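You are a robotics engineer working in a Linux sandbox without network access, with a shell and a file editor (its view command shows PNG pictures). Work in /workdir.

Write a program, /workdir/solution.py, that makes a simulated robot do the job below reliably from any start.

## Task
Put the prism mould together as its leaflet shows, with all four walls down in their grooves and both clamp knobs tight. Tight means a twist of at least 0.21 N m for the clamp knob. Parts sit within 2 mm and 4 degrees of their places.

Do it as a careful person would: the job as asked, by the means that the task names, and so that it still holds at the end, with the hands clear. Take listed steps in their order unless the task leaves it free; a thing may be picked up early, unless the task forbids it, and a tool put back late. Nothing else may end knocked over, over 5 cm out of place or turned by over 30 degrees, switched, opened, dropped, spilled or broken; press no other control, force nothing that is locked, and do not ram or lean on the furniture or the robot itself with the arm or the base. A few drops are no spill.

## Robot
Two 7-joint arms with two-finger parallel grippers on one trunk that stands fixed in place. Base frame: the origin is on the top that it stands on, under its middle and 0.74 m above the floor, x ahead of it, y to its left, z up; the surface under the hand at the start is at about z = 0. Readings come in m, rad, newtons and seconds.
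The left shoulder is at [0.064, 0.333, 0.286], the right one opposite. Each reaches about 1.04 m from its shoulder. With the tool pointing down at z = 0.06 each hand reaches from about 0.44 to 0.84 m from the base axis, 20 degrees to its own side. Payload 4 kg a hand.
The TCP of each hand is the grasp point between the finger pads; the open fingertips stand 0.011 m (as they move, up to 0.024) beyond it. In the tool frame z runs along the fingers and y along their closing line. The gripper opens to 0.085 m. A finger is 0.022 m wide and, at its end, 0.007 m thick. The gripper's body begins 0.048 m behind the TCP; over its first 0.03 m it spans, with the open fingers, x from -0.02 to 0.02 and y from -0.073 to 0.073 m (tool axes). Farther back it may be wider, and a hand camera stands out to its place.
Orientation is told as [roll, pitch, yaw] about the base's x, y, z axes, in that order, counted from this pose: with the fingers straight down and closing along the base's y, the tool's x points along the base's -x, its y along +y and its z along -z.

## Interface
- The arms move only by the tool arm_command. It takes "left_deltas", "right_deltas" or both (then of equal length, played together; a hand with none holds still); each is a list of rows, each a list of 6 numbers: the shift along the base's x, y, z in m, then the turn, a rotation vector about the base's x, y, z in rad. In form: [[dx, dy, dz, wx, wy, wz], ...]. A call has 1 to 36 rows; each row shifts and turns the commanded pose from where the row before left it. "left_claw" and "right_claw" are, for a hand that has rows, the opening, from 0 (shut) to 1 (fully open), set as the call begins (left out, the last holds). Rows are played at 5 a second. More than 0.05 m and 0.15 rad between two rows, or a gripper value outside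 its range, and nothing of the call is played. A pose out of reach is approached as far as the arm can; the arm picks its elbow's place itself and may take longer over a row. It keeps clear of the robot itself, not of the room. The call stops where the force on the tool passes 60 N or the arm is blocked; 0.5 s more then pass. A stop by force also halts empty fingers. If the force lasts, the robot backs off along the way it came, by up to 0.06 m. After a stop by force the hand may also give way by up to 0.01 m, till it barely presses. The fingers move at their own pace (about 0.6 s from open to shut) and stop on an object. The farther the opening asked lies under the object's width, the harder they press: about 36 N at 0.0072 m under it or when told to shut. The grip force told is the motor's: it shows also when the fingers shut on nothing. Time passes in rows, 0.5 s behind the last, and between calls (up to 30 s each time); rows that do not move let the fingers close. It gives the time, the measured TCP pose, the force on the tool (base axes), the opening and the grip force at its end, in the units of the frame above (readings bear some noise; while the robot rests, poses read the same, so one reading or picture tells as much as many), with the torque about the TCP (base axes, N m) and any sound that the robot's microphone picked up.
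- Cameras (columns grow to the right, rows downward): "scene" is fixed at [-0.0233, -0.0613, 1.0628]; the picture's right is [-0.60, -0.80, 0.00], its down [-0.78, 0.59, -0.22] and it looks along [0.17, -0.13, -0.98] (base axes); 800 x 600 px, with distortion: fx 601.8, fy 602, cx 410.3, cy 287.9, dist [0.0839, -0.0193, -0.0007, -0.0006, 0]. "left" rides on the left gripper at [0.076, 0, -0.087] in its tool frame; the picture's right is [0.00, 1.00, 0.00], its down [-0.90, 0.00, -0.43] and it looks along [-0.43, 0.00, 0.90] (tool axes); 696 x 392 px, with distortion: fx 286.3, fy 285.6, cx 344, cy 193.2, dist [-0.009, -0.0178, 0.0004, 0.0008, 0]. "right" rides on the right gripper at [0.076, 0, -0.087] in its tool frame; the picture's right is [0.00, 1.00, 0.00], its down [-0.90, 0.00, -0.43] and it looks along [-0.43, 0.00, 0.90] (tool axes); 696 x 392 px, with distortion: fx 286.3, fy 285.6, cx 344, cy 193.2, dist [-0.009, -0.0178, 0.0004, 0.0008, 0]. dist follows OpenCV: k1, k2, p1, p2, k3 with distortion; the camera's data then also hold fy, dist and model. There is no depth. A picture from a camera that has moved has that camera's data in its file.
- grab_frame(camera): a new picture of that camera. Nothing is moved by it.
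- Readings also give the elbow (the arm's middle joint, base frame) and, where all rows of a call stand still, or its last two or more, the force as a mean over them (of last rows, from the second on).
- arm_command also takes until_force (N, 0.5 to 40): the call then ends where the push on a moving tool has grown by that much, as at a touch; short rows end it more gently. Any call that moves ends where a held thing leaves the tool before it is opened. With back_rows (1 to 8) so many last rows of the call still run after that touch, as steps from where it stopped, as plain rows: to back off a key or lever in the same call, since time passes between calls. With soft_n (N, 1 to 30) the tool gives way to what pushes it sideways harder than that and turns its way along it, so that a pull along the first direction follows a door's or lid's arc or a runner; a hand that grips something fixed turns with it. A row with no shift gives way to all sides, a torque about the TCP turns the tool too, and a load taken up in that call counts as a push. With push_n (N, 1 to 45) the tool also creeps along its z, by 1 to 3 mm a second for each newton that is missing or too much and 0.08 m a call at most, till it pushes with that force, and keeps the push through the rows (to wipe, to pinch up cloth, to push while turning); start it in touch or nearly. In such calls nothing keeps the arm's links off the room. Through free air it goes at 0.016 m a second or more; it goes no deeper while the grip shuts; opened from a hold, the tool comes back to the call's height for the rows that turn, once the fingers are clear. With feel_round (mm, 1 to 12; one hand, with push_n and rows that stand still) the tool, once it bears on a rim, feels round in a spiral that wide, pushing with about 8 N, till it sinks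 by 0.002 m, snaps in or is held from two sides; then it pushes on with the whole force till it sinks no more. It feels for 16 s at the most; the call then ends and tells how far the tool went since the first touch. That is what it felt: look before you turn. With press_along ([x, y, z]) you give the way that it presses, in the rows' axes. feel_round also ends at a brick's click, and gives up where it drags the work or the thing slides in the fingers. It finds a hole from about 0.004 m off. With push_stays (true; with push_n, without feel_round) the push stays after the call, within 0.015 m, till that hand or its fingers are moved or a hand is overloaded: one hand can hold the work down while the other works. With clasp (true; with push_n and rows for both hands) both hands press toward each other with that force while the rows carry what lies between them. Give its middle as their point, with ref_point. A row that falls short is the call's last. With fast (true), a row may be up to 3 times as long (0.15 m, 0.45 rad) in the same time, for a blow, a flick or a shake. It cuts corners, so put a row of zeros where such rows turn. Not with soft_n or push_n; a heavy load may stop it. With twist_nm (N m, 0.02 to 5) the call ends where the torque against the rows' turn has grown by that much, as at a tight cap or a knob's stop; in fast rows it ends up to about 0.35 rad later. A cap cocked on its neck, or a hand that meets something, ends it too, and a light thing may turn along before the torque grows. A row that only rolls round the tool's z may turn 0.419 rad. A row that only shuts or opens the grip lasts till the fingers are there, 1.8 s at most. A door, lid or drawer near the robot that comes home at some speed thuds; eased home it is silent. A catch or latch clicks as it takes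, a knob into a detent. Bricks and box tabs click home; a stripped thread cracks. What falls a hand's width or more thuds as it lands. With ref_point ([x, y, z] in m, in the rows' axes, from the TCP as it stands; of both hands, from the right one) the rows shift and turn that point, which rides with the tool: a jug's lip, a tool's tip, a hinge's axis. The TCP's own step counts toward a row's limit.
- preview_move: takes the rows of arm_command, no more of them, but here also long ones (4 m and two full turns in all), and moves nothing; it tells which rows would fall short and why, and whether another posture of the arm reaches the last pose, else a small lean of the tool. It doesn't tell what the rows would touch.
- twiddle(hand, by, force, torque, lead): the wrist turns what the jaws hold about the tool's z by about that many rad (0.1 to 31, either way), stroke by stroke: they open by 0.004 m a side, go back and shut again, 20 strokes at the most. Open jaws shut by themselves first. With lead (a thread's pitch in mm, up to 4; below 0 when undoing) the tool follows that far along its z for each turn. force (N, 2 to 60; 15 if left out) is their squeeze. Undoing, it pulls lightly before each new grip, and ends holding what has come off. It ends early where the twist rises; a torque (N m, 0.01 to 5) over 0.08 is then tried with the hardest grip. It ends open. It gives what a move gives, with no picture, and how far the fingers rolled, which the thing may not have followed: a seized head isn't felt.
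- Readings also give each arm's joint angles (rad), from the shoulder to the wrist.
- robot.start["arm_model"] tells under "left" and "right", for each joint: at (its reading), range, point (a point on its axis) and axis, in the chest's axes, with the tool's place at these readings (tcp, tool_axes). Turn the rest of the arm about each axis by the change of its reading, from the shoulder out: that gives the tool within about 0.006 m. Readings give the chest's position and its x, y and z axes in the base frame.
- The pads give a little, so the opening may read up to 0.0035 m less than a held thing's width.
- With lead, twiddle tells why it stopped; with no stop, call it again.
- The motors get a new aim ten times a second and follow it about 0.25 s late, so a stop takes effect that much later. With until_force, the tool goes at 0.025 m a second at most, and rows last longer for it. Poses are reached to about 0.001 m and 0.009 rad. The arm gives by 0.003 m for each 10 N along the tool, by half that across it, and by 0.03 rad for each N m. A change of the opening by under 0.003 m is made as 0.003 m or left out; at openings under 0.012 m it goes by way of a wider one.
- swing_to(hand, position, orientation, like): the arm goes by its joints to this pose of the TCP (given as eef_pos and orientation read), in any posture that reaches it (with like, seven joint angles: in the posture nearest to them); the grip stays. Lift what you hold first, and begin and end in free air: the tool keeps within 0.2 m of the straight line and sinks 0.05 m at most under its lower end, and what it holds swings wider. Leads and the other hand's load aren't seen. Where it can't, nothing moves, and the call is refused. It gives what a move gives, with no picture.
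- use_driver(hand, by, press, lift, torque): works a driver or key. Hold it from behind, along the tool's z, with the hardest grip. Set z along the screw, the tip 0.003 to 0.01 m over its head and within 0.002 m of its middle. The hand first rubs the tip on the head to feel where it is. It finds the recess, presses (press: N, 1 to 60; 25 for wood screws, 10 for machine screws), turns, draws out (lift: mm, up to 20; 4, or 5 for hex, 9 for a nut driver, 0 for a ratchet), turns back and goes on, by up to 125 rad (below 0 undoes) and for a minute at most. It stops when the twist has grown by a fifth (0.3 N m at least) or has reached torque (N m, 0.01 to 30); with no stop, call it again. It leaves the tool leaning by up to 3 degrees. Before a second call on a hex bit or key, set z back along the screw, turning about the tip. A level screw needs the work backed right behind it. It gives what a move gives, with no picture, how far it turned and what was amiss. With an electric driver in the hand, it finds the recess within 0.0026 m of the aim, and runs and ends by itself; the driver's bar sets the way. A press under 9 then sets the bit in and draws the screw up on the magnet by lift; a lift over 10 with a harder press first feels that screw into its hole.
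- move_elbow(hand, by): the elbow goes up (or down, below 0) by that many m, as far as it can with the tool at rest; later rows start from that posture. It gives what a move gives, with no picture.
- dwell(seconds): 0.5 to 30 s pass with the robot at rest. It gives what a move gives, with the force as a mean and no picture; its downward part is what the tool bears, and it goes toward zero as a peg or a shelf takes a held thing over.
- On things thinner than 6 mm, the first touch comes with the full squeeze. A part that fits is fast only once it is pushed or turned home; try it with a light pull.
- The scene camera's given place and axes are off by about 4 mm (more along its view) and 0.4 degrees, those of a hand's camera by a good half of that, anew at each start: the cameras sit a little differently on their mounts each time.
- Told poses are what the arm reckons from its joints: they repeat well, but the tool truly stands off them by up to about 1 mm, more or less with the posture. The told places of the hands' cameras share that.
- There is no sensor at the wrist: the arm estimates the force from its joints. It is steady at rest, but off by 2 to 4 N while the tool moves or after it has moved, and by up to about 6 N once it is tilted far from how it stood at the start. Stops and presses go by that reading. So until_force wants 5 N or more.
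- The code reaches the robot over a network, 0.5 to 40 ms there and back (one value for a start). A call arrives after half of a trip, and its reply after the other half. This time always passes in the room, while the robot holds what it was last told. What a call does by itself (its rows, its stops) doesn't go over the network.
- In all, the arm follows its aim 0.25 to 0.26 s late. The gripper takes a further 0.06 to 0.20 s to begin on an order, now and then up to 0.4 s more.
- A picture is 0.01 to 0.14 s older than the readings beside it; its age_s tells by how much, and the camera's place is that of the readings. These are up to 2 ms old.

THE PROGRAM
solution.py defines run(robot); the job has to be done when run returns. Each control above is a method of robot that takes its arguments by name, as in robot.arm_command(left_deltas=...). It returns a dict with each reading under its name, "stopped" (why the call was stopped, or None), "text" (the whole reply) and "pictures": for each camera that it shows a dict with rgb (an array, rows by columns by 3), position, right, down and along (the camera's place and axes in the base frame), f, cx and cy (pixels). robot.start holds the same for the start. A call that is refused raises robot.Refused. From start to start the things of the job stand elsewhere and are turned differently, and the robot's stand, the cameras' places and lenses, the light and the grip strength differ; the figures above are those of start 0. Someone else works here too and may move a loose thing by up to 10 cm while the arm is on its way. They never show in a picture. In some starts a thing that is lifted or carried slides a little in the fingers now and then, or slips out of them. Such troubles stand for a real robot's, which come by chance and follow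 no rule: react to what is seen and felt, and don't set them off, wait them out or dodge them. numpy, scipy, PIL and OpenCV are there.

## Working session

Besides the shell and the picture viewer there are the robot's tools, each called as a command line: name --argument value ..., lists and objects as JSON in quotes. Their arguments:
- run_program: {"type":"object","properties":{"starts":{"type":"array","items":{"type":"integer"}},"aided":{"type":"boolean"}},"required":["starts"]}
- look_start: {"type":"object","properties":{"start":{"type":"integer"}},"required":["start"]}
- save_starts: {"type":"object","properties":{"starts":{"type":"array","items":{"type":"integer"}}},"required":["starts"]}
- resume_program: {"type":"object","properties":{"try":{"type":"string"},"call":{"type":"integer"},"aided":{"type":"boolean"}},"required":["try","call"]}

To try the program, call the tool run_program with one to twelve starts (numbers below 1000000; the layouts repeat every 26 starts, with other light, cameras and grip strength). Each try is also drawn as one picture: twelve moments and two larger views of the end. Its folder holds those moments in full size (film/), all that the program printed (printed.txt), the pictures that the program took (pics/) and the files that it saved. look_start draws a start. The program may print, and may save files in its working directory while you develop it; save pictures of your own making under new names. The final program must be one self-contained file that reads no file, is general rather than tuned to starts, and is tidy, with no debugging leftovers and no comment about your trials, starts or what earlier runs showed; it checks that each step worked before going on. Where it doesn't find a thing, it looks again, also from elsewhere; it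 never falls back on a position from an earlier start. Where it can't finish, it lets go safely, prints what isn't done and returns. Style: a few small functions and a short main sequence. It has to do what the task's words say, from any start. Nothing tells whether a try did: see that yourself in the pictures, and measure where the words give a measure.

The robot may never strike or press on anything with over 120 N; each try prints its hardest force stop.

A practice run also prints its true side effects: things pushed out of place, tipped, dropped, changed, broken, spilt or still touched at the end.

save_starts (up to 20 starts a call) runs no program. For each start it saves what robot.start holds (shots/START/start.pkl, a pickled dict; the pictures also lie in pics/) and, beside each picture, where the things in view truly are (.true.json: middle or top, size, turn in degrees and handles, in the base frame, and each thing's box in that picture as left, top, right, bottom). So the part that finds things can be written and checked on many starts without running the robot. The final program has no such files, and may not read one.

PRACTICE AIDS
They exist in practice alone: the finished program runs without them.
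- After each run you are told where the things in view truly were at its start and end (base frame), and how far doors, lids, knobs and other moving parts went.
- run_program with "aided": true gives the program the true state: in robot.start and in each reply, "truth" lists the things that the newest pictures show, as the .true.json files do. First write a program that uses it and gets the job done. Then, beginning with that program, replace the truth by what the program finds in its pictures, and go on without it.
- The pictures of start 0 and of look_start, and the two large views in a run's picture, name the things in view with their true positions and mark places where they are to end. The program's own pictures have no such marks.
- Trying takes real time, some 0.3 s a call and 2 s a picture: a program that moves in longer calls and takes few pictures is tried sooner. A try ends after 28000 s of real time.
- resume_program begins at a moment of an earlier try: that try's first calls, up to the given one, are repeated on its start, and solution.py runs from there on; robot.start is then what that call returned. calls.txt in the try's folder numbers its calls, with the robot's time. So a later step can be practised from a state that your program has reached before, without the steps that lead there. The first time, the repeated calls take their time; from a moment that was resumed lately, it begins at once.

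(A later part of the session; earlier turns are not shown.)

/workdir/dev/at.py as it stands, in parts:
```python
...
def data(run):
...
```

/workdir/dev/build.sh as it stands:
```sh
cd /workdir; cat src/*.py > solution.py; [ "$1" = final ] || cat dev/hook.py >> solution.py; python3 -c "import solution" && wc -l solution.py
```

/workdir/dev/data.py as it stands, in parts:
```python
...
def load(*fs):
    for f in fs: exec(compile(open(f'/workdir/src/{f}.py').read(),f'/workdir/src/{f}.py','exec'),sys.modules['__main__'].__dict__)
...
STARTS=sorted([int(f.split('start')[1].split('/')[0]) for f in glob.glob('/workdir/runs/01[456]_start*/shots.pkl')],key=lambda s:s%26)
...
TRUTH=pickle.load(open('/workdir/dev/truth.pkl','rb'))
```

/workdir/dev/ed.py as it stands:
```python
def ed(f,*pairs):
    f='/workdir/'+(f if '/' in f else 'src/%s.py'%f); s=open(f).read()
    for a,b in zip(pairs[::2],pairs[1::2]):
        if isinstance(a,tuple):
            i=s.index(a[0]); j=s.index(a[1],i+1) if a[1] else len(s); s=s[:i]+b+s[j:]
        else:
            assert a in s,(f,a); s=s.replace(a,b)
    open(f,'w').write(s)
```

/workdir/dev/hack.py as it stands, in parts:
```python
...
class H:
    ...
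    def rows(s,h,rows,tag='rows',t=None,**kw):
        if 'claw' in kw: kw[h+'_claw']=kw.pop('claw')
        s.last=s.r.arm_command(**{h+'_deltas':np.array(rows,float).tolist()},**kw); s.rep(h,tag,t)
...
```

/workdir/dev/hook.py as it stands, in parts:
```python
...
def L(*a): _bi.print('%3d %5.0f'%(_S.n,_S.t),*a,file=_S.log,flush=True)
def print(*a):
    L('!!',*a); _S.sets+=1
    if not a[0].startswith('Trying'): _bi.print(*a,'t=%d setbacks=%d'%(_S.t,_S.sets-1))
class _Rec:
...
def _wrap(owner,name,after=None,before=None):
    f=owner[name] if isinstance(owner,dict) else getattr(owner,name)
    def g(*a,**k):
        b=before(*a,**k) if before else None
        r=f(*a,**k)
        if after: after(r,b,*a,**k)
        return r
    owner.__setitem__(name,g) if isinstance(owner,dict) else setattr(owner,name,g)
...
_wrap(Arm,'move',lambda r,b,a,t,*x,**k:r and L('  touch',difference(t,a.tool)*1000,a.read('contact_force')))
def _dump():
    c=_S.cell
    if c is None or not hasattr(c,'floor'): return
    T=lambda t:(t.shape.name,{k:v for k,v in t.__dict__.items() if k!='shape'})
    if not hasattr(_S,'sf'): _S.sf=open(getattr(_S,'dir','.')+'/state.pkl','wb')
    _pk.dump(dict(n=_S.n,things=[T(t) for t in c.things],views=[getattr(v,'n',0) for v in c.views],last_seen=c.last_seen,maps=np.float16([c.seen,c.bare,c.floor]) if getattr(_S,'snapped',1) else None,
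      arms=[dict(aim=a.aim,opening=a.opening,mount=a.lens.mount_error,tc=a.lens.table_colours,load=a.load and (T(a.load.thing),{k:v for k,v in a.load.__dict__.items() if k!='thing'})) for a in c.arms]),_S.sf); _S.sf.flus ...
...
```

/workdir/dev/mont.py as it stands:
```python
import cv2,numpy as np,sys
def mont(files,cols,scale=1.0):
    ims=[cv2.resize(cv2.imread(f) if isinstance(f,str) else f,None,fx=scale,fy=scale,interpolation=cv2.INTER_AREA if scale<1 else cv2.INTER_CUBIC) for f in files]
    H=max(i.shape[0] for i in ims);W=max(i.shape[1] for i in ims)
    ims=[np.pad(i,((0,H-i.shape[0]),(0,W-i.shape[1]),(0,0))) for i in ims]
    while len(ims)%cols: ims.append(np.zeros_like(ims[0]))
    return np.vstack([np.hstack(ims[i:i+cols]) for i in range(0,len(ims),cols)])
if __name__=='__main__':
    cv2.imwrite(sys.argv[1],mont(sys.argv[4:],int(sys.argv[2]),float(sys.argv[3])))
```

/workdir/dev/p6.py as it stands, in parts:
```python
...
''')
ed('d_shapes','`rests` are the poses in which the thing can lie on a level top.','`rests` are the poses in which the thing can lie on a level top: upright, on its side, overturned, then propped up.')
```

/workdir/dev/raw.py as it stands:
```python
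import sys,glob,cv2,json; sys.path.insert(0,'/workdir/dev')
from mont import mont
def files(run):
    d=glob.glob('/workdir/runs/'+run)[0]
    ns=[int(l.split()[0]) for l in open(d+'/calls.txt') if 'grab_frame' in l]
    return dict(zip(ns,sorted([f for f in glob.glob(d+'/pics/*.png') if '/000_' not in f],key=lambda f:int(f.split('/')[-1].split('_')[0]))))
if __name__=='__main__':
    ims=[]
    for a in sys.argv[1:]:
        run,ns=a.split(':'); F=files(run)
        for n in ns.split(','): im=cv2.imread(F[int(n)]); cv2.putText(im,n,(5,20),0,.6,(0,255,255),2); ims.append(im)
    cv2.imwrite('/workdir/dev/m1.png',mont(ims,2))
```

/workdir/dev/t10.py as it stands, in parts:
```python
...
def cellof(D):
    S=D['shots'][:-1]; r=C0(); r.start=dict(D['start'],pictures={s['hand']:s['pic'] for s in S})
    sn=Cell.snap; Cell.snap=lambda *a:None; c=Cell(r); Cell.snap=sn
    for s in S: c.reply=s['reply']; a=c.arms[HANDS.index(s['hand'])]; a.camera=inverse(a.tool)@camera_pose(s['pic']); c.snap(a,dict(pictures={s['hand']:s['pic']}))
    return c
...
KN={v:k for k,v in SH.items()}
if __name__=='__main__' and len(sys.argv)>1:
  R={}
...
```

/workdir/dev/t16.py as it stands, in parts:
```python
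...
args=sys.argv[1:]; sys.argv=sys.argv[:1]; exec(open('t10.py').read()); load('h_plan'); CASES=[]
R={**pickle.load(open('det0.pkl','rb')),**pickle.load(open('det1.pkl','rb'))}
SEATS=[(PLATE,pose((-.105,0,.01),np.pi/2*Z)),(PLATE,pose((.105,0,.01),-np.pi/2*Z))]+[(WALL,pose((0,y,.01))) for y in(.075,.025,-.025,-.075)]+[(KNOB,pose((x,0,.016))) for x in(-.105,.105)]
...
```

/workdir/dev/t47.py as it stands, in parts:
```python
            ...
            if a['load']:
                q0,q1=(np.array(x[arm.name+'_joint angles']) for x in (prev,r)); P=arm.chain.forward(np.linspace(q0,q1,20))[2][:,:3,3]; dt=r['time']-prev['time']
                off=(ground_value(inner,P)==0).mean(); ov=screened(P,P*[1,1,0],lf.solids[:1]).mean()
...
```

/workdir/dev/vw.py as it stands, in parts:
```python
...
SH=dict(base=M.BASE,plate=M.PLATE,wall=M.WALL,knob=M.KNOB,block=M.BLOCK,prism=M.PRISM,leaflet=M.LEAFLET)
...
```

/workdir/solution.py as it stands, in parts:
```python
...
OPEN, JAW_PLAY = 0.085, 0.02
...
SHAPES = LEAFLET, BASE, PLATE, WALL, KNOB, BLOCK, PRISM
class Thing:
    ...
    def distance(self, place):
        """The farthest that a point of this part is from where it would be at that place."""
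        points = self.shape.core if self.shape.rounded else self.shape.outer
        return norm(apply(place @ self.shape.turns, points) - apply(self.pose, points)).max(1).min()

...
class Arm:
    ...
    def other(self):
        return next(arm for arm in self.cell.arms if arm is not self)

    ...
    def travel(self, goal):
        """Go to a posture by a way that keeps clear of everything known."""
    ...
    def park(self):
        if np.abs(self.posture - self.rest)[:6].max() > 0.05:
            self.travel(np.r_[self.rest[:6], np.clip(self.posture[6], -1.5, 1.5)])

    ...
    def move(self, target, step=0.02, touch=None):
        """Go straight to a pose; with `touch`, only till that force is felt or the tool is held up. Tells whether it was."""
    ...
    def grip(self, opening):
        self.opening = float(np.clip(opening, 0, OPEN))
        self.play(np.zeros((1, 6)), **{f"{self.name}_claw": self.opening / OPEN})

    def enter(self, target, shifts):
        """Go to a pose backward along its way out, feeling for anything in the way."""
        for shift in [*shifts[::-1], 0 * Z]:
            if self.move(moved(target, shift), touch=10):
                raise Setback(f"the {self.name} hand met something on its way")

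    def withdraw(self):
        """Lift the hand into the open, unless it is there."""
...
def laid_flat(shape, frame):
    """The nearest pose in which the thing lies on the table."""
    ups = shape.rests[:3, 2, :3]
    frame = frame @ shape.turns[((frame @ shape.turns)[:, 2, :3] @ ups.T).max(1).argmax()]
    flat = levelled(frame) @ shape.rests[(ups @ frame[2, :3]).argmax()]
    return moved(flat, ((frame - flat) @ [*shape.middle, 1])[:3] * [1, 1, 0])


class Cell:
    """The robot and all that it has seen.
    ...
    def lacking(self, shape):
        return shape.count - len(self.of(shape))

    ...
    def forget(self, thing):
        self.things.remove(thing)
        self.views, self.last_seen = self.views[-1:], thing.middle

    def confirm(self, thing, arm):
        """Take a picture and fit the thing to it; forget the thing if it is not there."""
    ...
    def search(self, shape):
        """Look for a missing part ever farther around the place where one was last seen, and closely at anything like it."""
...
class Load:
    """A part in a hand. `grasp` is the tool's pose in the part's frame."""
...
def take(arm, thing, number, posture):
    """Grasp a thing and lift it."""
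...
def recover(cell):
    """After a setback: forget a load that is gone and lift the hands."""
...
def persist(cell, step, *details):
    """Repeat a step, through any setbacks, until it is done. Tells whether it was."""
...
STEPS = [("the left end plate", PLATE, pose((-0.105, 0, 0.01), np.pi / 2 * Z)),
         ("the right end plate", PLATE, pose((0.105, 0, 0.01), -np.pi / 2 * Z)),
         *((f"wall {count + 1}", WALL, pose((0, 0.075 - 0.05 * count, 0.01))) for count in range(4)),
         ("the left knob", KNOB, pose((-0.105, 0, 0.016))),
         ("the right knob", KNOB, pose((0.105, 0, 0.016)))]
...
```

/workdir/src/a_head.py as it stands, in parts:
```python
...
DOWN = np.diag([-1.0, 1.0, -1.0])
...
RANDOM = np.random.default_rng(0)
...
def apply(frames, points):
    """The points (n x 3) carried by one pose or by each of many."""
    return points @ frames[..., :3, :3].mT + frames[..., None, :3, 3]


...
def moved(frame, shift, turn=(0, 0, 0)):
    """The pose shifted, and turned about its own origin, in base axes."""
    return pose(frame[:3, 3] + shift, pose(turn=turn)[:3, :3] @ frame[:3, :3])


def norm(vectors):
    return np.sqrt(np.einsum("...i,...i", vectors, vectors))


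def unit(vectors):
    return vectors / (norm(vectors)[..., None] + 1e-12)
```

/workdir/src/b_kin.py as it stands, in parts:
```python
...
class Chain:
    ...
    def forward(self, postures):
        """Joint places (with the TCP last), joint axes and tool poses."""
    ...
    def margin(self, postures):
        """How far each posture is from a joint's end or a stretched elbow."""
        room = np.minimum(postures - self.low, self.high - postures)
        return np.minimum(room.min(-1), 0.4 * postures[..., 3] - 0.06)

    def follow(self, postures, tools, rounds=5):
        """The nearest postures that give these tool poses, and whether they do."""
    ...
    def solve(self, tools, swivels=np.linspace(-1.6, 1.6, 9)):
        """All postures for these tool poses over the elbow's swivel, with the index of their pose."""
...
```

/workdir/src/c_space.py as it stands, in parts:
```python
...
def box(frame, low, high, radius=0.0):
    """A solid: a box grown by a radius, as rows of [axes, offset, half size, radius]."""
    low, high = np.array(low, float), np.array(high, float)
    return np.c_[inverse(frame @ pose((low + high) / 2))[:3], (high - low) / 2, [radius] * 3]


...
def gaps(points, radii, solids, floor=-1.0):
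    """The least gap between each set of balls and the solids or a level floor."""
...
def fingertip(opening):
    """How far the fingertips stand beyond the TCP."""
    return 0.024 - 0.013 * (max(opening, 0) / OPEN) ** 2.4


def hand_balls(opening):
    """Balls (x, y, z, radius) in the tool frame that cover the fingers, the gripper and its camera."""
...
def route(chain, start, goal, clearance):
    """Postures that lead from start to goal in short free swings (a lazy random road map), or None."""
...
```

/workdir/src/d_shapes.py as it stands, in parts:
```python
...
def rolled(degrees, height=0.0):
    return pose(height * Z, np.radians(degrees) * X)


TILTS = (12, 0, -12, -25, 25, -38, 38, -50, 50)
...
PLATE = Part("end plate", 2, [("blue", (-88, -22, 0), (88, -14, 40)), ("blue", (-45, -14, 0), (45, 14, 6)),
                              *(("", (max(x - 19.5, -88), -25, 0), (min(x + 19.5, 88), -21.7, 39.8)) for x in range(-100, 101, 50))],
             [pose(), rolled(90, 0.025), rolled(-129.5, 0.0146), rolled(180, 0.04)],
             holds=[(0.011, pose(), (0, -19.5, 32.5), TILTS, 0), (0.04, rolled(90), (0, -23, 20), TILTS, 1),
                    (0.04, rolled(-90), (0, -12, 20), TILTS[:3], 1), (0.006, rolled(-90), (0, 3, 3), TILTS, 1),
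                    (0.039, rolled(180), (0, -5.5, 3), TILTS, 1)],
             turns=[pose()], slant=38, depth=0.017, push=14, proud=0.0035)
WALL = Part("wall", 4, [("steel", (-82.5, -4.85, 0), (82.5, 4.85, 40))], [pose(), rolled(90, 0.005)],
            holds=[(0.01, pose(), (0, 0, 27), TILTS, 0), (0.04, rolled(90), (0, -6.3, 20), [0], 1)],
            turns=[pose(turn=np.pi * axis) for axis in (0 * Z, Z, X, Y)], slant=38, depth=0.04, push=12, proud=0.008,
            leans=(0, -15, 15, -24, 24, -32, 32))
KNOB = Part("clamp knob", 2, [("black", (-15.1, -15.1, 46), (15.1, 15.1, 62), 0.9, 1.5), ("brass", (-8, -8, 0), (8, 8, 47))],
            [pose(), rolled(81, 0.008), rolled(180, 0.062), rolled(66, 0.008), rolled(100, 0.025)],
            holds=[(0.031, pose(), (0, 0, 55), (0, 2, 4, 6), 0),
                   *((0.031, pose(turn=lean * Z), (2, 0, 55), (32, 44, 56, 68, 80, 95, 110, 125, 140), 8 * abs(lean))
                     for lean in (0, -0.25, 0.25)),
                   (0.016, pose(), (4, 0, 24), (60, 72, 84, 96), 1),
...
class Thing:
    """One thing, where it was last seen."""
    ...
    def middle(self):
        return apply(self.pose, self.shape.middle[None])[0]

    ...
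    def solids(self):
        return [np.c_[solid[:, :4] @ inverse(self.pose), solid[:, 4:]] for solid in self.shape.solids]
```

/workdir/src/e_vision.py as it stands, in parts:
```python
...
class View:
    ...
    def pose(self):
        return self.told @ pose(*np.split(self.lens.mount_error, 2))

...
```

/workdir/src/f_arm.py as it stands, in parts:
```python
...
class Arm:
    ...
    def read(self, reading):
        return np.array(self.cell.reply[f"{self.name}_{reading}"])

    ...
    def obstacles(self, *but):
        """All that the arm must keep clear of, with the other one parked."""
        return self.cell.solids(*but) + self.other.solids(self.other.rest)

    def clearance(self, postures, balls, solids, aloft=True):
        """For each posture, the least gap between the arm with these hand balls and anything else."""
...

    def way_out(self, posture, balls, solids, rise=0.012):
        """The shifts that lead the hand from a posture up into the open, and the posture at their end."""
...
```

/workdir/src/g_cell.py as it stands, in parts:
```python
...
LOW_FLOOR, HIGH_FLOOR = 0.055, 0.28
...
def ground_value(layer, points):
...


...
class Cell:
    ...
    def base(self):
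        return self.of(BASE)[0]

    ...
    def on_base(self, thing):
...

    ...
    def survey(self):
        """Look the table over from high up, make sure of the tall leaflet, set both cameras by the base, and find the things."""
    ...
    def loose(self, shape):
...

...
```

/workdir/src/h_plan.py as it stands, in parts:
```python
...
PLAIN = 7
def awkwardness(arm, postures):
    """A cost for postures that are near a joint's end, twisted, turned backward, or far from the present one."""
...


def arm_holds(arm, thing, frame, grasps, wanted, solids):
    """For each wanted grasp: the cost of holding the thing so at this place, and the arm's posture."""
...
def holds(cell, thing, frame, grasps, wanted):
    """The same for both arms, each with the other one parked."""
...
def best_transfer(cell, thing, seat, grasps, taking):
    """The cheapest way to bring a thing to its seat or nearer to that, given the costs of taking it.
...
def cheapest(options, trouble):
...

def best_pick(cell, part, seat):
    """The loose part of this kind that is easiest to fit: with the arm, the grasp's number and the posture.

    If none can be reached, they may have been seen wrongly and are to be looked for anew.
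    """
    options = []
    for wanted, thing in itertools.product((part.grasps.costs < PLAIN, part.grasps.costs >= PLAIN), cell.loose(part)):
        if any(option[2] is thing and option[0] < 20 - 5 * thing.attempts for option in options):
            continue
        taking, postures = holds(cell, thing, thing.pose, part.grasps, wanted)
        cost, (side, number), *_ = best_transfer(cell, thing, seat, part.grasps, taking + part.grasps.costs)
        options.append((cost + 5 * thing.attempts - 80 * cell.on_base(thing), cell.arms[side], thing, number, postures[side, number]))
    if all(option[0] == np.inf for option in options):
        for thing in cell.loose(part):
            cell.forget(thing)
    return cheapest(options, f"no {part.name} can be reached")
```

```bash
cd /workdir/dev && cat > drops.py <<'E'
from vw import *
import __main__ as M
E
cat > t44.py <<'E'
from vw import *
args=sys.argv[1:]; sys.argv=sys.argv[:1]; exec(open('t10.py').read()); load('h_plan')
R={**pickle.load(open('det0.pkl','rb')),**pickle.load(open('det1.pkl','rb'))}
SEATS=[(PLATE,pose((-.105,0,.01),np.pi/2*Z)),(PLATE,pose((.105,0,.01),-np.pi/2*Z))]+[(WALL,pose((0,y,.01))) for y in(.075,.025,-.025,-.075)]+[(KNOB,pose((x,0,.016))) for x in(-.105,.105)]
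def setup(s):
    c=cellof(survey(s)); c.all=[(SH[k],T) for k,T in R[s][0] if k in('knob','leaflet','block')]+[(SH[k],T) for k,T in TRUTH[s%26] if k not in('knob','leaflet','block')]
    c.floor[cv2.dilate(c.table,np.ones((11,11)))>0]=LOW_FLOOR
    for a in c.arms: c.reply[a.name+'_joint angles']=a.rest
    return c
def scene(c,part):
    order=[PLATE,WALL,KNOB]; done=order[:order.index(part)+1]
    c.things=[Thing(sh,T) for sh,T in c.all if sh not in done]; B=c.base.pose; S=[(p,B@T) for p,T in SEATS if p in done]
    for p,T in S[:-1]: c.things.append(Thing(p,T)); c.things[-1].fitted=True
    return S[-1][1]
if __name__=='__main__' and args and args[0] in '01':
  rng=np.random.default_rng(int(args[0])); BAD=[]
  for s in STARTS[int(args[0])::2]:
    t0=time.time(); c=setup(s); n=0; out=[]
    for part,T in c.all:
        if part not in (PLATE,WALL,KNOB): continue
        for mode in 'nnf':
            S=scene(c,part)
            for _ in range(50):
                rest=part.rests[1 if part is not PLATE else rng.integers(3)]; m=apply(T,part.middle[None])[0]*[1,1,0]
                p=m+rng.normal(0,.02 if mode=='n' else .07,3)*[1,1,0]
                F=pose(p,(np.arctan2(T[1,0],T[0,0])+rng.normal(0,.15 if mode=='n' and part is not KNOB else 2))*Z)@pose(-apply(rest,part.middle[None])[0]*[1,1,0])@rest
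                th=Thing(part,F)
                if gaps(apply(F,part.edges[:,0]),0,c.solids())>0.0005: break
            c.things.append(th); n+=1
            try: best_pick(c,part,S)
            except Setback: BAD.append((s,KN[part],F)); out.append('%s:%s%s'%(mode,KN[part],th.middle.round(2).tolist()))
    print(s,s%26,round(time.time()-t0),n,' '.join(out),flush=True)
    pickle.dump(BAD,open(f'bad{args[0]}.pkl','wb'))
E
export OMP_NUM_THREADS=1; (timeout 560 python3 t44.py 0 > o0.txt 2>&1 &) ; timeout 560 python3 t44.py 1 > o1.txt 2>&1; sleep 10; cat o0.txt o1.txt
```

```text
0 0 14 24 n:knob[0.06, -0.42, 0.01] n:knob[0.09, -0.42, 0.01] n:plate[0.26, -0.34, 0.01]
28 2 16 24 n:plate[0.15, -0.55, 0.01] f:plate[0.21, -0.61, 0.01] n:wall[0.34, 0.04, 0.01]
30 4 16 24 n:plate[0.43, -0.48, 0.01]
32 6 16 24 n:plate[0.18, -0.41, 0.01] n:plate[0.26, -0.5, 0.01] n:wall[0.07, -0.22, 0.0]
34 8 17 24 n:plate[0.37, -0.15, 0.01] f:wall[0.19, 0.42, 0.01]
36 10 17 24 n:plate[0.32, -0.23, 0.01] f:plate[0.35, -0.24, 0.01] n:plate[0.39, -0.34, 0.01] f:wall[0.07, 0.21, 0.01] f:wall[0.16, 0.41, 0.0]
38 12 17 24 n:plate[0.38, -0.22, 0.01] f:plate[0.39, -0.17, 0.01] n:plate[0.21, -0.47, 0.01] f:plate[0.21, -0.51, 0.01] f:wall[0.07, 0.25, 0.01] n:wall[0.17, 0.42, 0.01] n:wall[0.13, 0.4, 0.01] n:wall[0.42, 0.05, 0.0] n:wall[0.41, 0.08, 0.01]
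40 14 16 24 n:plate[0.29, -0.24, 0.01] n:wall[0.11, -0.03, 0.01]
42 16 10 21 f:plate[0.2, 0.01, 0.01] n:wall[0.19, 0.43, 0.01]
44 18 15 24 n:plate[0.41, -0.38, 0.01] n:wall[0.02, -0.08, 0.01] n:wall[-0.0, -0.08, 0.01]
46 20 18 24 n:plate[0.22, -0.67, 0.01] f:wall[0.07, -0.03, 0.01]
48 22 17 24 f:plate[-0.1, -0.17, 0.01] n:plate[0.22, 0.11, 0.01] n:plate[0.17, 0.07, 0.01] n:wall[0.83, -0.12, 0.01] n:wall[0.83, -0.09, 0.01] f:wall[0.88, -0.15, 0.01]
51 25 17 24 n:plate[0.4, -0.17, 0.01] f:plate[0.33, -0.23, 0.01]
1 1 16 24 n:plate[0.13, -0.09, 0.01] n:plate[0.17, -0.04, 0.01] f:plate[0.18, -0.15, 0.01] n:plate[0.17, -0.17, 0.01] f:wall[0.17, 0.43, 0.01] f:wall[0.65, 0.14, 0.01]
29 3 17 24 n:plate[0.08, 0.13, 0.01] f:plate[0.09, 0.17, 0.01] f:wall[0.16, 0.4, 0.01]
31 5 18 24 f:plate[0.49, -0.55, 0.01]
7 7 18 24 n:plate[0.42, -0.45, 0.01] n:plate[0.25, -0.36, 0.01] n:plate[0.25, -0.39, 0.01]
35 9 18 24 n:plate[0.3, -0.47, 0.01]
37 11 16 24 n:plate[0.17, -0.14, 0.01]
13 13 19 24 n:plate[0.29, -0.37, 0.01] n:plate[0.24, -0.38, 0.01] f:plate[0.25, -0.33, 0.01] f:plate[0.48, -0.21, 0.01] n:wall[-0.09, -0.05, 0.01] n:wall[-0.13, -0.03, 0.01] n:wall[0.07, -0.24, 0.0] n:wall[0.13, 0.28, 0.01]
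41 15 16 24 n:plate[0.08, -0.11, 0.01] f:plate[-0.01, -0.18, 0.01]
43 17 16 24 f:plate[0.33, -0.05, 0.01] f:wall[0.85, 0.23, 0.01] n:wall[0.84, 0.07, 0.01] n:wall[0.83, 0.12, 0.01] f:wall[0.84, 0.09, 0.01] f:wall[0.8, -0.04, 0.01] n:wall[0.81, -0.1, 0.01] f:wall[0.81, -0.11, 0.0]
45 19 17 24 n:plate[0.41, -0.26, 0.01] n:plate[0.38, -0.23, 0.01] f:plate[0.4, -0.33, 0.01] n:plate[0.3, -0.31, 0.01] n:wall[0.44, 0.02, 0.01] n:wall[0.44, 0.04, 0.0]
47 21 17 24 f:plate[0.21, -0.44, 0.01]
49 23 16 24 f:plate[0.35, -0.49, 0.01] n:plate[0.42, -0.52, 0.01] n:plate[0.38, -0.48, 0.01] f:plate[0.46, -0.59, 0.01] n:wall[0.06, -0.09, 0.01]
```

```bash
cd /workdir/dev && cat > t45.py <<'E'
import sys; sys.argv=[sys.argv[0],'x']; exec(open('t44.py').read())
BAD=pickle.load(open('bad0.pkl','rb'))+pickle.load(open('bad1.pkl','rb'))
import collections; C={}; rows=collections.defaultdict(list)
for i,(s,k,F) in enumerate(BAD):
    c=C.setdefault(s,None) or setup(s); C[s]=c; part=SH[k]; S=scene(c,part); th=Thing(part,F); c.things.append(th)
    rest=int(np.argmax(part.rests[:,2,:3]@F[2,:3]))
    tk=holds(c,th,F,part.grasps,True)[0]
    free=min(arm_holds(a,th,F,part.grasps,np.ones(len(part.grasps.tools),bool),[box(pose(),(5,5,5),(6,6,6))])[0].min() for a in c.arms)
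    P=apply(F,part.edges[:,0]); g={t.shape.name:gaps(P,0,t.solids) for t in sorted(c.things[:-1],key=lambda t:-gaps(P,0,t.solids))}; g['body']=gaps(P,0,c.body); nm=min(g,key=g.get)
    rows[k,rest,'take ok' if np.isfinite(tk).any() else 'blocked' if np.isfinite(free) else 'kin'].append('%d:%s%.0f'%(i,nm[-5:],g[nm]*1000))
for k,v in rows.items(): print(k,len(v),' '.join(v))
for p in PLATE,WALL: print(collections.Counter(zip(p.grasps.widths.tolist(),p.grasps.uses.tolist())))
E
OMP_NUM_THREADS=1 python3 t45.py
```

```text
('knob', 1, 'blocked') 2 0:body24 1:block2
('plate', 2, 'kin') 51 2:base12 3:block73 4:block62 6:block37 7:body30 8:block83 10:base67 12: knob31 13:base13 14:block26 17:aflet25 18:aflet19 19:block43 20:block80 26:base48 28:base25 30:wall13 33:block10 35:body49 36:block69 37:block18 41:base36 42:block26 43:body8 44:base28 45:aflet41 46: knob44 49:base57 50:body28 52:block77 53:base110 54:base27 55:block30 56: knob53 57:block17 58:base43 59:base57 60:base10 61: knob37 66:body40 67:body32 68:block37 76:aflet14 77:base41 78: knob3 79: knob2 82:base50 83:block15 84:block31 85:base78 86:block11
('wall', 1, 'blocked') 20 5:base10 9:body30 15:body52 16:body58 21:body8 24:aflet3 25:aflet2 27:body29 31:body4 32:body5 34:body4 48:aflet13 51:body35 62:body28 63:body49 64:body8 65:body1 80:base9 81:base7 87:body26
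('wall', 1, 'kin') 15 11:body48 22:body26 23:body4 29:body38 38:aflet57 39:aflet79 40:aflet40 47:body75 69:base106 70:base90 71:base104 72:base63 73:base32 74:base53 75:base18
Counter({(0.04, 'pass'): 94, (0.006, 'pass'): 72, (0.039, 'pass'): 70, (0.011, 'move'): 46, (0.011, 'fit'): 42})
Counter({(0.01, 'fit'): 168, (0.01, 'move'): 146, (0.04, 'pass'): 8})
```

```bash
cd /workdir && for k in "end plate" wall "clamp knob"; do echo "== $k"; for f in runs/02[0-8]_*/log.txt runs/03[23]_*/log.txt; do awk -v k="found $k" '/left the tool/{d=1} d&&index($0,k){print FILENAME, $0; d=0}' $f; done | python3 -c "
import sys,re,collections
C=collections.Counter()
for l in sys.stdin:
    a=re.findall(r'\[([^\]]*)\]',l)
    if len(a)<2: continue
    m=list(map(float,a[0].split())); u=list(map(float,a[1].split()))
    C[(round(m[2]/5)*5,round(abs(u[0]),1) if '$k'!='clamp knob' else 0,round(u[1],1)+0 if '$k'!='clamp knob' else 0,round(u[2],1)+0)]+=1
print(sum(C.values()),C.most_common())
"; done
```

```text
== end plate
23 [((30, 0.0, 1.0, 0.0), 8), ((20, 0.0, 0.0, 1.0), 7), ((20, 0.0, 1.0, 0.0), 3), ((30, 0.0, 0.0, 1.0), 2), ((35, 0.0, 1.0, -0.3), 1), ((30, 0.1, 1.0, 0.1), 1), ((25, 0.1, 1.0, 0.0), 1)]
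== wall
33 [((5, 0.0, 1.0, 0.0), 15), ((20, 0.0, 0.0, 1.0), 14), ((20, 0.0, -0.1, 1.0), 1), ((70, 0.0, 0.0, 1.0), 1), ((30, 0.1, 0.0, 1.0), 1), ((20, 0.0, 0.1, 1.0), 1)]
== clamp knob
8 [((15, 0, 0, 0.2), 4), ((30, 0, 0, 1.0), 2), ((20, 0, 0, 0.4), 1), ((15, 0, 0, 0.1), 1)]
```

```bash
cd /workdir/dev && cat > e.py <<'E'
from ed import ed
ed('h_plan',("def best_pick(",None),'''def best_pick(cell, part, seat):
    """The loose part of this kind that is easiest to fit: with the arm, the grasp's number and the posture."""
    options = []
    for wanted, thing in itertools.product((part.grasps.costs < PLAIN, part.grasps.costs >= PLAIN), cell.loose(part)):
        if any(option[2] is thing and option[0] < 20 - 5 * thing.attempts for option in options):
            continue
        taking, postures = holds(cell, thing, thing.pose, part.grasps, wanted)
        cost, (side, number), *_ = best_transfer(cell, thing, seat, part.grasps, taking + part.grasps.costs)
        options.append((cost + 5 * thing.attempts - 80 * cell.on_base(thing), cell.arms[side], thing, number, postures[side, number]))
    return cheapest(options, f"no {part.name} can be reached")


def slides(cell, thing):
    """Free slides of a part along or across itself: the cost of grasping it afterward, where the push begins, and its shift."""
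    part, points = thing.shape, apply(thing.pose, thing.shape.edges[:, 0])
    along = unit(np.diff(apply(thing.pose, part.core), axis=0)[0] * [1, 1, 0] + 1e-6 * X)
    for way, length in itertools.product((along, -along, np.cross(along, Z), np.cross(Z, along)), (0.03, 0.06, 0.1, 0.15)):
        after = moved(thing.pose, length * way)
        room = gaps(points + np.linspace(0 * way, length * way, 9)[:, None], 0, cell.solids(thing))
        if room.min() > min(room[0] - 0.002, 0.003) and ground_value(cell.table, apply(after, part.core)).all():
            grasping = (holds(cell, thing, after, part.grasps, True)[0] + part.grasps.costs).min()
            behind = thing.middle + (((points - thing.middle) @ way).min() - 0.02) * way
            yield min(grasping, 80) + 60 * length - 100 * min(room[-1], 0.08), [*behind[:2], points[:, 2].min()], (length + 0.01) * way


def arm_push(arm, thing, start, shift):
    """The cost of a push with this arm's shut fingertips, and the posture in which it begins."""
    hand, heading = hand_balls(0), np.arctan2(shift[1], shift[0])
    tools = np.array([pose(start, lean) @ pose(turn=(heading + k * np.pi / 2) * Z) @ pose(fingertip(0) * Z, DOWN)
                      for k, lean in enumerate(RANDOM.uniform(-0.75, 0.75, (200, 3)) * [1, 1, 0])])
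    tools[:, 2, 3] += 0.0025 - gaps(apply(tools, hand[:, :3]), hand[:, 3], [], start[2])
    postures, index = arm.chain.solve(tools, np.linspace(-1.2, 1.2, 5))
    if not len(index):
        return np.inf, None
    costs, pushing = 12 * (1 + tools[index, 2, 2]) + awkwardness(arm, postures), postures
    for share in np.linspace(0, 1, 5):
        pushing, exact = arm.chain.follow(pushing, pose(share * shift) @ tools[index])
        room = arm.clearance(pushing, hand, arm.obstacles(thing if share else None), False)
        costs[~exact | (room < 0.002) | (arm.chain.margin(pushing) < 0.015)] = np.inf
    return costs.min(), postures[costs.argmin()]


def best_push(cell, thing):
    """The easiest way to push a part to where it can be grasped: the arm, its posture and the shift."""
    options = []
    for (grasping, start, shift), arm in itertools.product(slides(cell, thing), cell.arms):
        cost, posture = arm_push(arm, thing, start, shift)
        options.append((grasping + cost, arm, posture, shift))
    return cheapest(options, f"the {thing.shape.name} can be neither grasped nor pushed")
''')
ed('d_shapes',"(0.039, rolled(180), (0, -5.5, 3), TILTS, 1)],","(0.039, rolled(180), (0, -5.5, 3), TILTS, 1), (0.0557, rolled(129.5), (0, -8, 18), [0], 1)],")
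E
python3 e.py; cat > t46.py <<'E'
import sys; A=sys.argv[1:]; sys.argv=[sys.argv[0],'x']; exec(open('t44.py').read())
BAD=pickle.load(open('bad0.pkl','rb'))+pickle.load(open('bad1.pkl','rb')); C={}; ok=0
for i,(s,k,F) in enumerate(BAD):
    if (len(A)==1 and i%2!=int(A[0])) or (len(A)>1 and str(i) not in A[1:]): continue
    c=C.setdefault(s,None) or setup(s); C[s]=c; part=SH[k]; S=scene(c,part); th=Thing(part,F); c.things.append(th); out=[]; t0=time.time(); m0=th.middle.round(2)
    for it in range(4):
        try: best_pick(c,part,S); out.append('OK'); break
        except Setback: pass
        try: arm,q,sh=best_push(c,th)
        except Setback: out.append('NOPUSH'); break
        T=arm.chain.forward(q)[2][0]; ss,hov=arm.way_out(q,hand_balls(0),arm.obstacles())
        w=route(arm.chain,arm.rest,hov,lambda p:arm.clearance(p,hand_balls(0),arm.obstacles()))
        out.append('%s tilt %.0f over %.0f %s %.0f%s'%(arm.name[0],np.degrees(np.arccos(-T[2,2])),np.degrees(np.arcsin(-T[:3,2]@unit(sh))),'along' if abs(unit(sh)@th.pose[:3,0])>.9 else 'across',norm(sh)*1000-10,' NOWAY'*(w is None)))
        th.pose=moved(th.pose,sh-.01*unit(sh))
    if out==['OK']: ok+=1
    else: print(i,s%26,k,m0[:2],round(time.time()-t0),' | '.join(out),flush=True)
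print('directly ok',ok)
E
export OMP_NUM_THREADS=1; (timeout 560 python3 t46.py 0 > o0.txt 2>&1 &) ; timeout 560 python3 t46.py 1 > o1.txt 2>&1; sleep 20; cat o0.txt o1.txt
```

```text
0 0 knob [ 0.06 -0.42] 8 r tilt 40 over 25 along 100 | OK
2 0 plate [ 0.26 -0.34] 7 l tilt 12 over 12 along 100 | OK
16 10 wall [0.16 0.41] 16 l tilt 24 over -18 along 60 | OK
22 12 wall [0.17 0.42] 16 l tilt 35 over 14 along 100 | OK
24 12 wall [0.42 0.05] 17 l tilt 2 over 2 along 150 | OK
32 18 wall [-0.   -0.08] 16 l tilt 23 over 16 along 100 | OK
34 20 wall [ 0.07 -0.03] 22 r tilt 23 over 5 along 60 | OK
38 22 wall [ 0.83 -0.12] 11 r tilt 14 over -13 across 30 | r tilt 29 over 29 across 100 | OK
40 22 wall [ 0.88 -0.15] 10 r tilt 26 over 11 across 60 | r tilt 22 over 6 across 150 | OK
48 1 wall [0.65 0.14] 13 l tilt 21 over -6 along 60 | OK
62 13 wall [-0.09 -0.05] 25 l tilt 39 over 23 across 60 | OK
64 13 wall [ 0.07 -0.24] 16 l tilt 23 over 21 across 60 | OK
70 17 wall [0.84 0.07] 10 r tilt 34 over -1 along 150 | OK
72 17 wall [0.84 0.09] 14 l tilt 15 over -6 along 30 | l tilt 26 over 23 across 150 | OK
74 17 wall [ 0.81 -0.1 ] 9 r tilt 29 over 27 along 60 | OK
80 19 wall [0.44 0.02] 18 r tilt 4 over 4 along 100 | OK
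82 21 plate [ 0.21 -0.44] 10 r tilt 30 over 3 along 60 | OK
directly ok 27
1 0 knob [ 0.09 -0.42] 6 l tilt 28 over -23 across 30 | OK
5 2 wall [0.34 0.04] 19 r tilt 6 over -0 along 60 | OK
7 6 plate [ 0.18 -0.41] 12 r tilt 35 over 4 along 100 | OK
9 6 wall [ 0.07 -0.22] 11 l tilt 21 over 14 across 30 | OK
11 8 wall [0.19 0.42] 17 l tilt 32 over 11 along 100 | OK
15 10 wall [0.07 0.21] 16 r tilt 17 over 17 across 30 | OK
19 12 plate [ 0.21 -0.47] 11 r tilt 19 over 13 across 60 | OK
21 12 wall [0.07 0.25] 18 r tilt 22 over -4 along 100 | OK
23 12 wall [0.13 0.4 ] 16 l tilt 38 over 12 along 150 | OK
25 12 wall [0.41 0.08] 8 l tilt 7 over -1 along 60 | OK
27 14 wall [ 0.11 -0.03] 14 r tilt 8 over -6 along 60 | OK
29 16 wall [0.19 0.43] 17 r tilt 12 over 2 along 60 | OK
31 18 wall [ 0.02 -0.08] 17 l tilt 13 over 2 along 100 | OK
39 22 wall [ 0.83 -0.09] 9 r tilt 27 over 27 across 100 | OK
47 1 wall [0.17 0.43] 11 l tilt 26 over 0 along 100 | OK
51 3 wall [0.16 0.4 ] 12 r tilt 29 over 25 across 60 | OK
63 13 wall [-0.13 -0.03] 26 l tilt 18 over -14 along 60 | OK
65 13 wall [0.13 0.28] 18 r tilt 26 over 23 across 60 | OK
69 17 wall [0.85 0.23] 5 l tilt 21 over 9 across 100 | OK
71 17 wall [0.83 0.12] 10 l tilt 29 over 19 along 100 | OK
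73 17 wall [ 0.8  -0.04] 10 l tilt 22 over 6 along 100 | OK
75 17 wall [ 0.81 -0.11] 8 r tilt 31 over 31 along 60 | OK
81 19 wall [0.44 0.04] 18 l tilt 5 over 2 along 60 | OK
87 23 wall [ 0.06 -0.09] 12 l tilt 27 over 21 across 30 | OK
directly ok 20
```

```bash
cd /workdir/dev && cat > e.py <<'E'
from ed import ed
ed('i_work','''def approach(arm, thing, number, posture):''','''def come_over(arm, posture, balls, opening):
    """Bring the hand, opened this far, to where its way down into a posture begins. Gives the shifts of that way."""
    shifts, hover = arm.way_out(posture, balls, arm.obstacles())
    arm.other.park()
    arm.withdraw()
    arm.grip(opening)
    arm.travel(hover)
    return shifts


def approach(arm, thing, number, posture):''',
'''    shifts, hover = arm.way_out(posture, grasps.hands[number], arm.obstacles())
    arm.other.park()
    arm.withdraw()
    arm.grip(grasps.widths[number] + JAW_PLAY)
    arm.travel(hover)
''','''    shifts = come_over(arm, posture, grasps.hands[number], grasps.widths[number] + JAW_PLAY)
''',
'''def hand_over(giver):''','''def push_free(cell, thing):
    """Slide a part toward more room with the shut fingers. Whether or not that works, it is then to be looked for anew."""
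    try:
        arm, posture, shift = best_push(cell, thing)
        start, before, spare = arm.chain.forward(posture)[2][0], thing.pose, 0.01 * unit(shift)
        shifts = come_over(arm, posture, hand_balls(0), 0)
        cell.confirm(thing, arm)
        if thing.distance(before) < 0.008:
            arm.enter(start, shifts)
            arm.move(moved(start, shift), touch=12)
            arm.move(moved(arm.aim, -spare))
            thing.pose = moved(thing.pose, (arm.aim - start)[:3, 3])
            arm.withdraw()
    finally:
        cell.forget(thing)
        cell.views = []


def fetch(cell, part, seat):
    """Find a part of this kind and take it; if none can be grasped, push one free. Gives the arm that holds it."""
    if cell.lacking(part):
        cell.search(part)
    try:
        arm, thing, *hold = best_pick(cell, part, seat)
    except Setback:
        if cell.loose(part):
            push_free(cell, cell.loose(part)[0])
        raise
    thing.attempts += 1
    take(arm, thing, *hold)
    return arm


def hand_over(giver):''',
'''        if cell.lacking(part):
            cell.search(part)
        arm, thing, *hold = best_pick(cell, part, seat)
        thing.attempts += 1
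        take(arm, thing, *hold)
    else:''','''        arm = fetch(cell, part, seat)
    else:''')
ed('g_cell','''        self.things.remove(thing)
        self.views, self.last_seen''','''        self.things = [other for other in self.things if other is not thing]
        self.views, self.last_seen''')
E
python3 e.py; cat >> hook.py <<'E'
E
python3 - <<'E'
s=open('/workdir/dev/hook.py').read()
s=s.replace("def _dump():","_wrap(_G,'best_push',lambda r,b,c,t:L('push',r[0].name,t.shape.name,t.middle*1000,'by',r[2]*1000,'z',r[0].chain.forward(r[1])[2][0,:3,2],r[1]))\ndef _dump():")
open('/workdir/dev/hook.py','w').write(s)
E
sh build.sh; ls -t *.py *.sh | head -20 | tr '\n' ' '; tail -n 42 ../runs/031_start224/solution.py | cut -c1-260
```

```text
1744 solution.py
hook.py e.py t46.py t45.py t44.py drops.py t50.py t49.py t48.py t47.py t38.py t43.py t42.py t41.py t40.py p7.py p6.py t39.py p5.py t37.py import numpy as np
def run(robot):
    def go(v,n): return np.array(robot.arm_command(left_deltas=[[*v,0,0,0]]*n)['left_eef_pos'])*1000
    def probe(): go([.01,.01,.01],1); return go([-.01,-.01,-.01],1)
    go([0,0,.02],2); print(probe())
    for v in (4e-5,1.4e-4,7e-5):
        for _ in range(2): go([v,-v,v],36); go([-36*v,36*v,-36*v],1)
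        print(v,probe())
```

```bash
cd /workdir/dev && tail -n 28 ../runs/029_start224/solution.py | cut -c1-260; ls *.sh res* mk* 2>/dev/null; grep -n "" ../runs/033_start252/calls.txt | sed -n '254,262p' | cut -c1-140
```

```text
import numpy as np
def run(robot):
    d=np.array([-1,-1,0])/2**.5
    def show(tag,r):
        t=robot.grab_frame(camera='scene').get('truth') or []
        print(tag,(np.array(r['left_eef_pos'])*1000).round(1),r['left_contact_force'],(r['stopped'] or '')[:18],[(x['name'][:4],(np.array(x['centre'][:2])*1000).round().astype(int).tolist(),x['yaw'],x.get('tilt')) for x in t if 'plate' in x['name'] or 'base' i
    show('0',robot.dwell(seconds=.5)); p0=np.array(robot.start['left_eef_pos']); aim=0.
    for goal in (.006,-.006,.008,-.008,.011,-.011,0):
        n=int(np.ceil(abs(goal-aim)/.001)); r=robot.arm_command(left_deltas=[[*(d*(goal-aim)/n),0,0,0]]*n,until_force=16)
        aim=(np.array(r['left_eef_pos'])-p0)@d if r['stopped'] else goal
        show(goal,r)
build.sh
mkhack.sh
mkhack.sh
mkstate.py
254:254 535.7 s swing_to
255:255 536.7 s dwell
256:256 536.7 s grab_frame
257:257 569.0 s swing_to
258:258 571.2 s swing_to
259:259 573.8 s swing_to
260:260 575.0 s swing_to
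```

```bash
cd /workdir/dev && cat mkstate.py | cut -c1-250
```

```text
from replay import *
for r in sys.argv[1:]:
    d='/workdir/runs/'+r; S=types.ModuleType('S'); exec(open(d+'/solution.py').read()+open('state.txt').read(),S.__dict__); S._S.log=open('/tmp/%s.log'%r,'w'); S._S.dir=d
    try: S.run(Fake(d,9999))
    except Stop: pass
    print(r,S._S.n)
```

```bash
cd /workdir/dev && cat > res.py <<'E'
"python3 res.py RUN n 'body using cell' -> solution.py for resume_program at call n"
import sys; A=sys.argv[1:]; sys.argv=sys.argv[:1]
from at import *
import base64,zlib,os
calls,ref,S,F=data(A[0]); st=dict(calls[0][2]); st['pictures']={c:dict(p,rgb=np.zeros_like(p['rgb'])) for c,p in st['pictures'].items()}; st.pop('truth',0)
blob=base64.b64encode(zlib.compress(pickle.dumps((st,S[int(A[1])]))))
os.system('sh /workdir/dev/build.sh')
open('/workdir/solution.py','a').write('''
import base64,zlib
def _run(robot):
    st,s=_pk.loads(zlib.decompress(base64.b64decode(%r))); now=robot.start; robot.start=st
    sn=Cell.snap; Cell.snap=lambda *a:None; cell=c=Cell(robot); Cell.snap=sn
    def th(t):
        x=Thing(next(s for s in SHAPES if s.name==t[0]),None); x.__dict__.update(t[1]); return x
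    c.things=[th(t) for t in s['things']]; c.last_seen=s['last_seen']; c.seen,c.bare,c.floor=np.float64(s['maps'])
    for a,x in zip(c.arms,s['arms']):
        a.aim,a.opening,a.lens.mount_error,a.lens.table_colours=x['aim'],x['opening'],x['mount'],list(x['tc'])
        if x['load']: a.load=Load.__new__(Load); a.load.__dict__.update(x['load'][1],thing=th(x['load'][0]))
    c.reply=robot.dwell(seconds=.5)
    exec(%r,dict(globals(),cell=cell))
'''%(blob,A[2]))
E
python3 res.py 033_start252 255 "print('done',persist(cell,install,*STEPS[5][1:]))"
```

```text
1744 solution.py
```

resume_program --try "033_start252" --call 255 --aided true

```text
start 252: the program ran to its end; ended at 739 s after 92 calls; force stops 0; side effects: none; picture: runs/034_start252/film.png
truly, at the start (base frame, m): grooved end plate middle [0.273, -0.488, 0.02], turned 119.0 degrees; grooved end plate middle [0.398, -0.394, 0.02], turned 3.0 degrees; mould wall middle [0.018, -0.087, 0.02], turned 10.0 degrees; mould wall middle [0.188, 0.006, 0.02], turned -77.0 degrees; mould wall middle [0.405, -0.195, 0.02], turned -79.0 degrees; mould wall middle [0.386, 0.049, 0.02], turned -34.0 degrees; clamp knob middle [0.256, -0.745, 0.012], turned -130.0 degrees; clamp knob middle [0.402, -0.623, 0.012], turned 5.0 degrees; knob peg block middle [0.255, -0.66, 0.013], turned -90.0 degrees; prism mould leaflet middle [0.545, -0.304, 0.133], turned -89.0 degrees; prism mould base middle [0.255, -0.27, 0.014], turned -90.0 degrees; mortar prism middle [0.6, 0.146, 0.02], turned -85.0 degrees; mortar prism middle [0.6, 0.208, 0.02], turned -92.0 degrees; mortar prism middle [0.6, 0.27, 0.02], turned -87.0 degrees
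truly, at the end (base frame, m): grooved end plate middle [0.255, -0.37, 0.03], turned -90.0 degrees; grooved end plate middle [0.255, -0.17, 0.03], turned 90.0 degrees; mould wall middle [0.18, -0.271, 0.03], turned -90.0 degrees; mould wall middle [0.231, -0.271, 0.03], turned -90.0 degrees; mould wall middle [0.331, -0.27, 0.03], turned -90.0 degrees; mould wall middle [0.28, -0.27, 0.03], turned 90.0 degrees; clamp knob middle [0.256, -0.745, 0.012], turned -130.0 degrees; clamp knob middle [0.402, -0.623, 0.012], turned 5.0 degrees; prism mould base middle [0.255, -0.27, 0.014], turned -90.0 degrees; prism mould leaflet middle [0.545, -0.304, 0.133], turned -89.0 degrees; knob peg block middle [0.255, -0.66, 0.013], turned -90.0 degrees
done True t=738 setbacks=1
```

```bash
cd /workdir/dev && ./lg 034_start252 0 100 | cut -c1-200
cat > topple.py <<'E'

def _run(robot):
    cell=Cell(robot); persist(cell,Cell.survey)
    for st in STEPS[:2]: persist(cell,install,*st[1:])
    opts=[]
    for th in cell.loose(WALL):
        for sg in 1,-1:
            way=sg*th.pose[:3,1]; fl=Thing(WALL,laid_flat(WALL,moved(th.pose,.03*way)@pose(WALL.middle)@rolled(90)@pose(-WALL.middle)))
            hard=min((holds(cell,th,fl.pose,WALL.grasps,True)[0]+WALL.grasps.costs).min(),99)
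            for arm in cell.arms:
                c,q=arm_push(arm,th,th.middle-.025*way+.009*Z,.035*way)
                if c<np.inf: opts.append((c*.1-hard,th,arm,q,way,fl))
    opts.sort(key=lambda o:o[0]); done=[]
    for c,th,arm,q,way,fl in opts:
        if th in done or len(done)>=2 or (done and c>-60): continue
        done.append(th); L('TOPPLE',c,th.middle,way)
        try:
            sh=come_over(arm,q,hand_balls(0),0); T=arm.chain.forward(q)[2][0]; arm.enter(T,sh); arm.move(moved(T,.035*way),touch=12); th.pose=fl.pose; arm.move(T); arm.withdraw()
        except Setback as e: L('topple failed',e); recover(cell)
    for th in done: cell.forget(th)
    cell.views=[]
    for st in STEPS[2:6]: print(st[0],persist(cell,install,*st[1:])) if st is STEPS[5] else persist(cell,install,*st[1:])
    for a in cell.arms: a.park()
E
sh build.sh; cat topple.py >> ../solution.py
```

```text
 1 538 detect ['wall'] 0 cpu 0.0
 4 542 detect ['wall'] 1 cpu 0.9
 4 542 push left wall [22.29 -98.58 5. ] by [6.45 -39.48 0. ] z [-0.59 0.46 -0.67] [1.3 1.09 0. 1.4 -0.46 1.41 -1.2 ]
 8 566 confirm 0.80 wall at [22.5 -98.5 5. ] yaw 9.4 tilt 90.0 | err [0.5 -0.5 -0. ] yaw 9.0 tilt 90
 14 579 !! Trying again: no wall can be reached.
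 14 579 detect ['wall'] 0 cpu 0.0
 17 582 detect ['wall'] 1 cpu 0.9
 17 582 take left wall [22.81 -130.35 5. ] grasp 317 tilt 0 [1.12 0.92 -0.79 1.78 0.87 0.83 -2.26]
 22 591 confirm 0.87 wall at [22.6 -130.5 5. ] yaw -4.7 tilt 90.0 | err [0.6 -0.5 -0. ] yaw -5.0 tilt 90
 26 597 confirm 0.86 wall at [21.6 -130.5 5. ] yaw -4.8 tilt 90.0 | err [-0.4 -0.5 -0. ] yaw -5.0 tilt 90
 29 603 width 0.04 41.0
 31 604 inspect [0.34 0.42 -0.03 0.03 0.32 4.43] 0.04 wall at [22.2 -130.1 91.3] yaw -5.1 tilt 89.9 | err [0.2 -0.1 -0.7] yaw -5.0 tilt 90
 38 624 inspect [0.13 0.28 1.96 0.7 36.05 -3.52] 0.04 wall at [491.3 205.2 240.1] yaw 159.3 tilt 29.1 | err [0.3 0.2 0.1] yaw 159.0 tilt 151
 48 639 inspect [0.54 -0.01 -1.94 0.67 3.03 -2.31] 0.01 wall at [492.4 203.6 239.7] yaw 159.3 tilt 29.0 | err [1.4 -2.4 0.7] yaw 159.0 tilt 151
 51 644 inspect [-0.01 -0.03 -0.01 0.14 -0.56 -0.18] 0.01 wall at [260.9 100.1 108.8] yaw -166.0 tilt 0.5 | err [0.9 -0.9 1.8] yaw -166.0 tilt 180
 54 651 touch [0.07 0.46 13.63 0.54 -5.98 -0.57] [0.7 -1.6 2.9]
 54 651 let go [260.17 100.48 0. ] [-0.11 -0.01 1.63 0.54 -5.98 -0. ]
 55 652 take left wall [260.17 100.48 20. ] grasp 160 tilt 25 [0.53 0.69 0. 2.06 -0.44 0.76 -0.39]
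 65 675 confirm 0.73 wall at [260.9 101.6 20. ] yaw -166.4 tilt 0.0 | err [1.9 0.6 0. ] yaw -166.0 tilt 180
 69 681 confirm 0.82 wall at [259.6 101.4 20. ] yaw -166.3 tilt 0.0 | err [0.6 0.4 0. ] yaw -166.0 tilt 180
 72 688 width 0.01 43.2
 75 690 inspect [0.04 0.12 -0.1 0.94 -0.01 1.9 ] 0.01 wall at [259.5 101.3 106.7] yaw -166.5 tilt 0.3 | err [0.5 0.3 -0.3] yaw -166.0 tilt 180
 79 698 inspect [0.07 0.09 0. 0.34 -1.02 0.03] 0.01 wall at [180. -270.6 152.8] yaw -90.0 tilt 0.1 | err [0. 0.4 -0.2] yaw -90.0 tilt 180
 83 704 inspect [-0.4 -0.1 -0.93 0.78 -1.31 1.32] 0.01 wall at [179.8 -270.9 78.7] yaw -90.1 tilt 0.0 | err [-0.2 0.1 0.7] yaw -90.0 tilt 180
 83 704 base 0.29 base at [255. -270.9 5.1] yaw -90.1 tilt 0.0 | err [-0. -0.9 -8.8] yaw -90.0 tilt 0
 88 733 touch [-0.08 -0.06 12.94 -3.34 0.49 -0.61] [-1.5 1.2 -3.8]
 88 733 inserted [-0.08 -0.06 0.94 -3.34 0.49 -0.61] [-1.5 1.2 -3.8]
 88 733 let go [180. -270.73 10. ] [-0.08 -0.06 0.94 -3.34 0.49 -0.61]
 92 739 !! done True
 92 739 cpu 29.293930387
1744 solution.py
```

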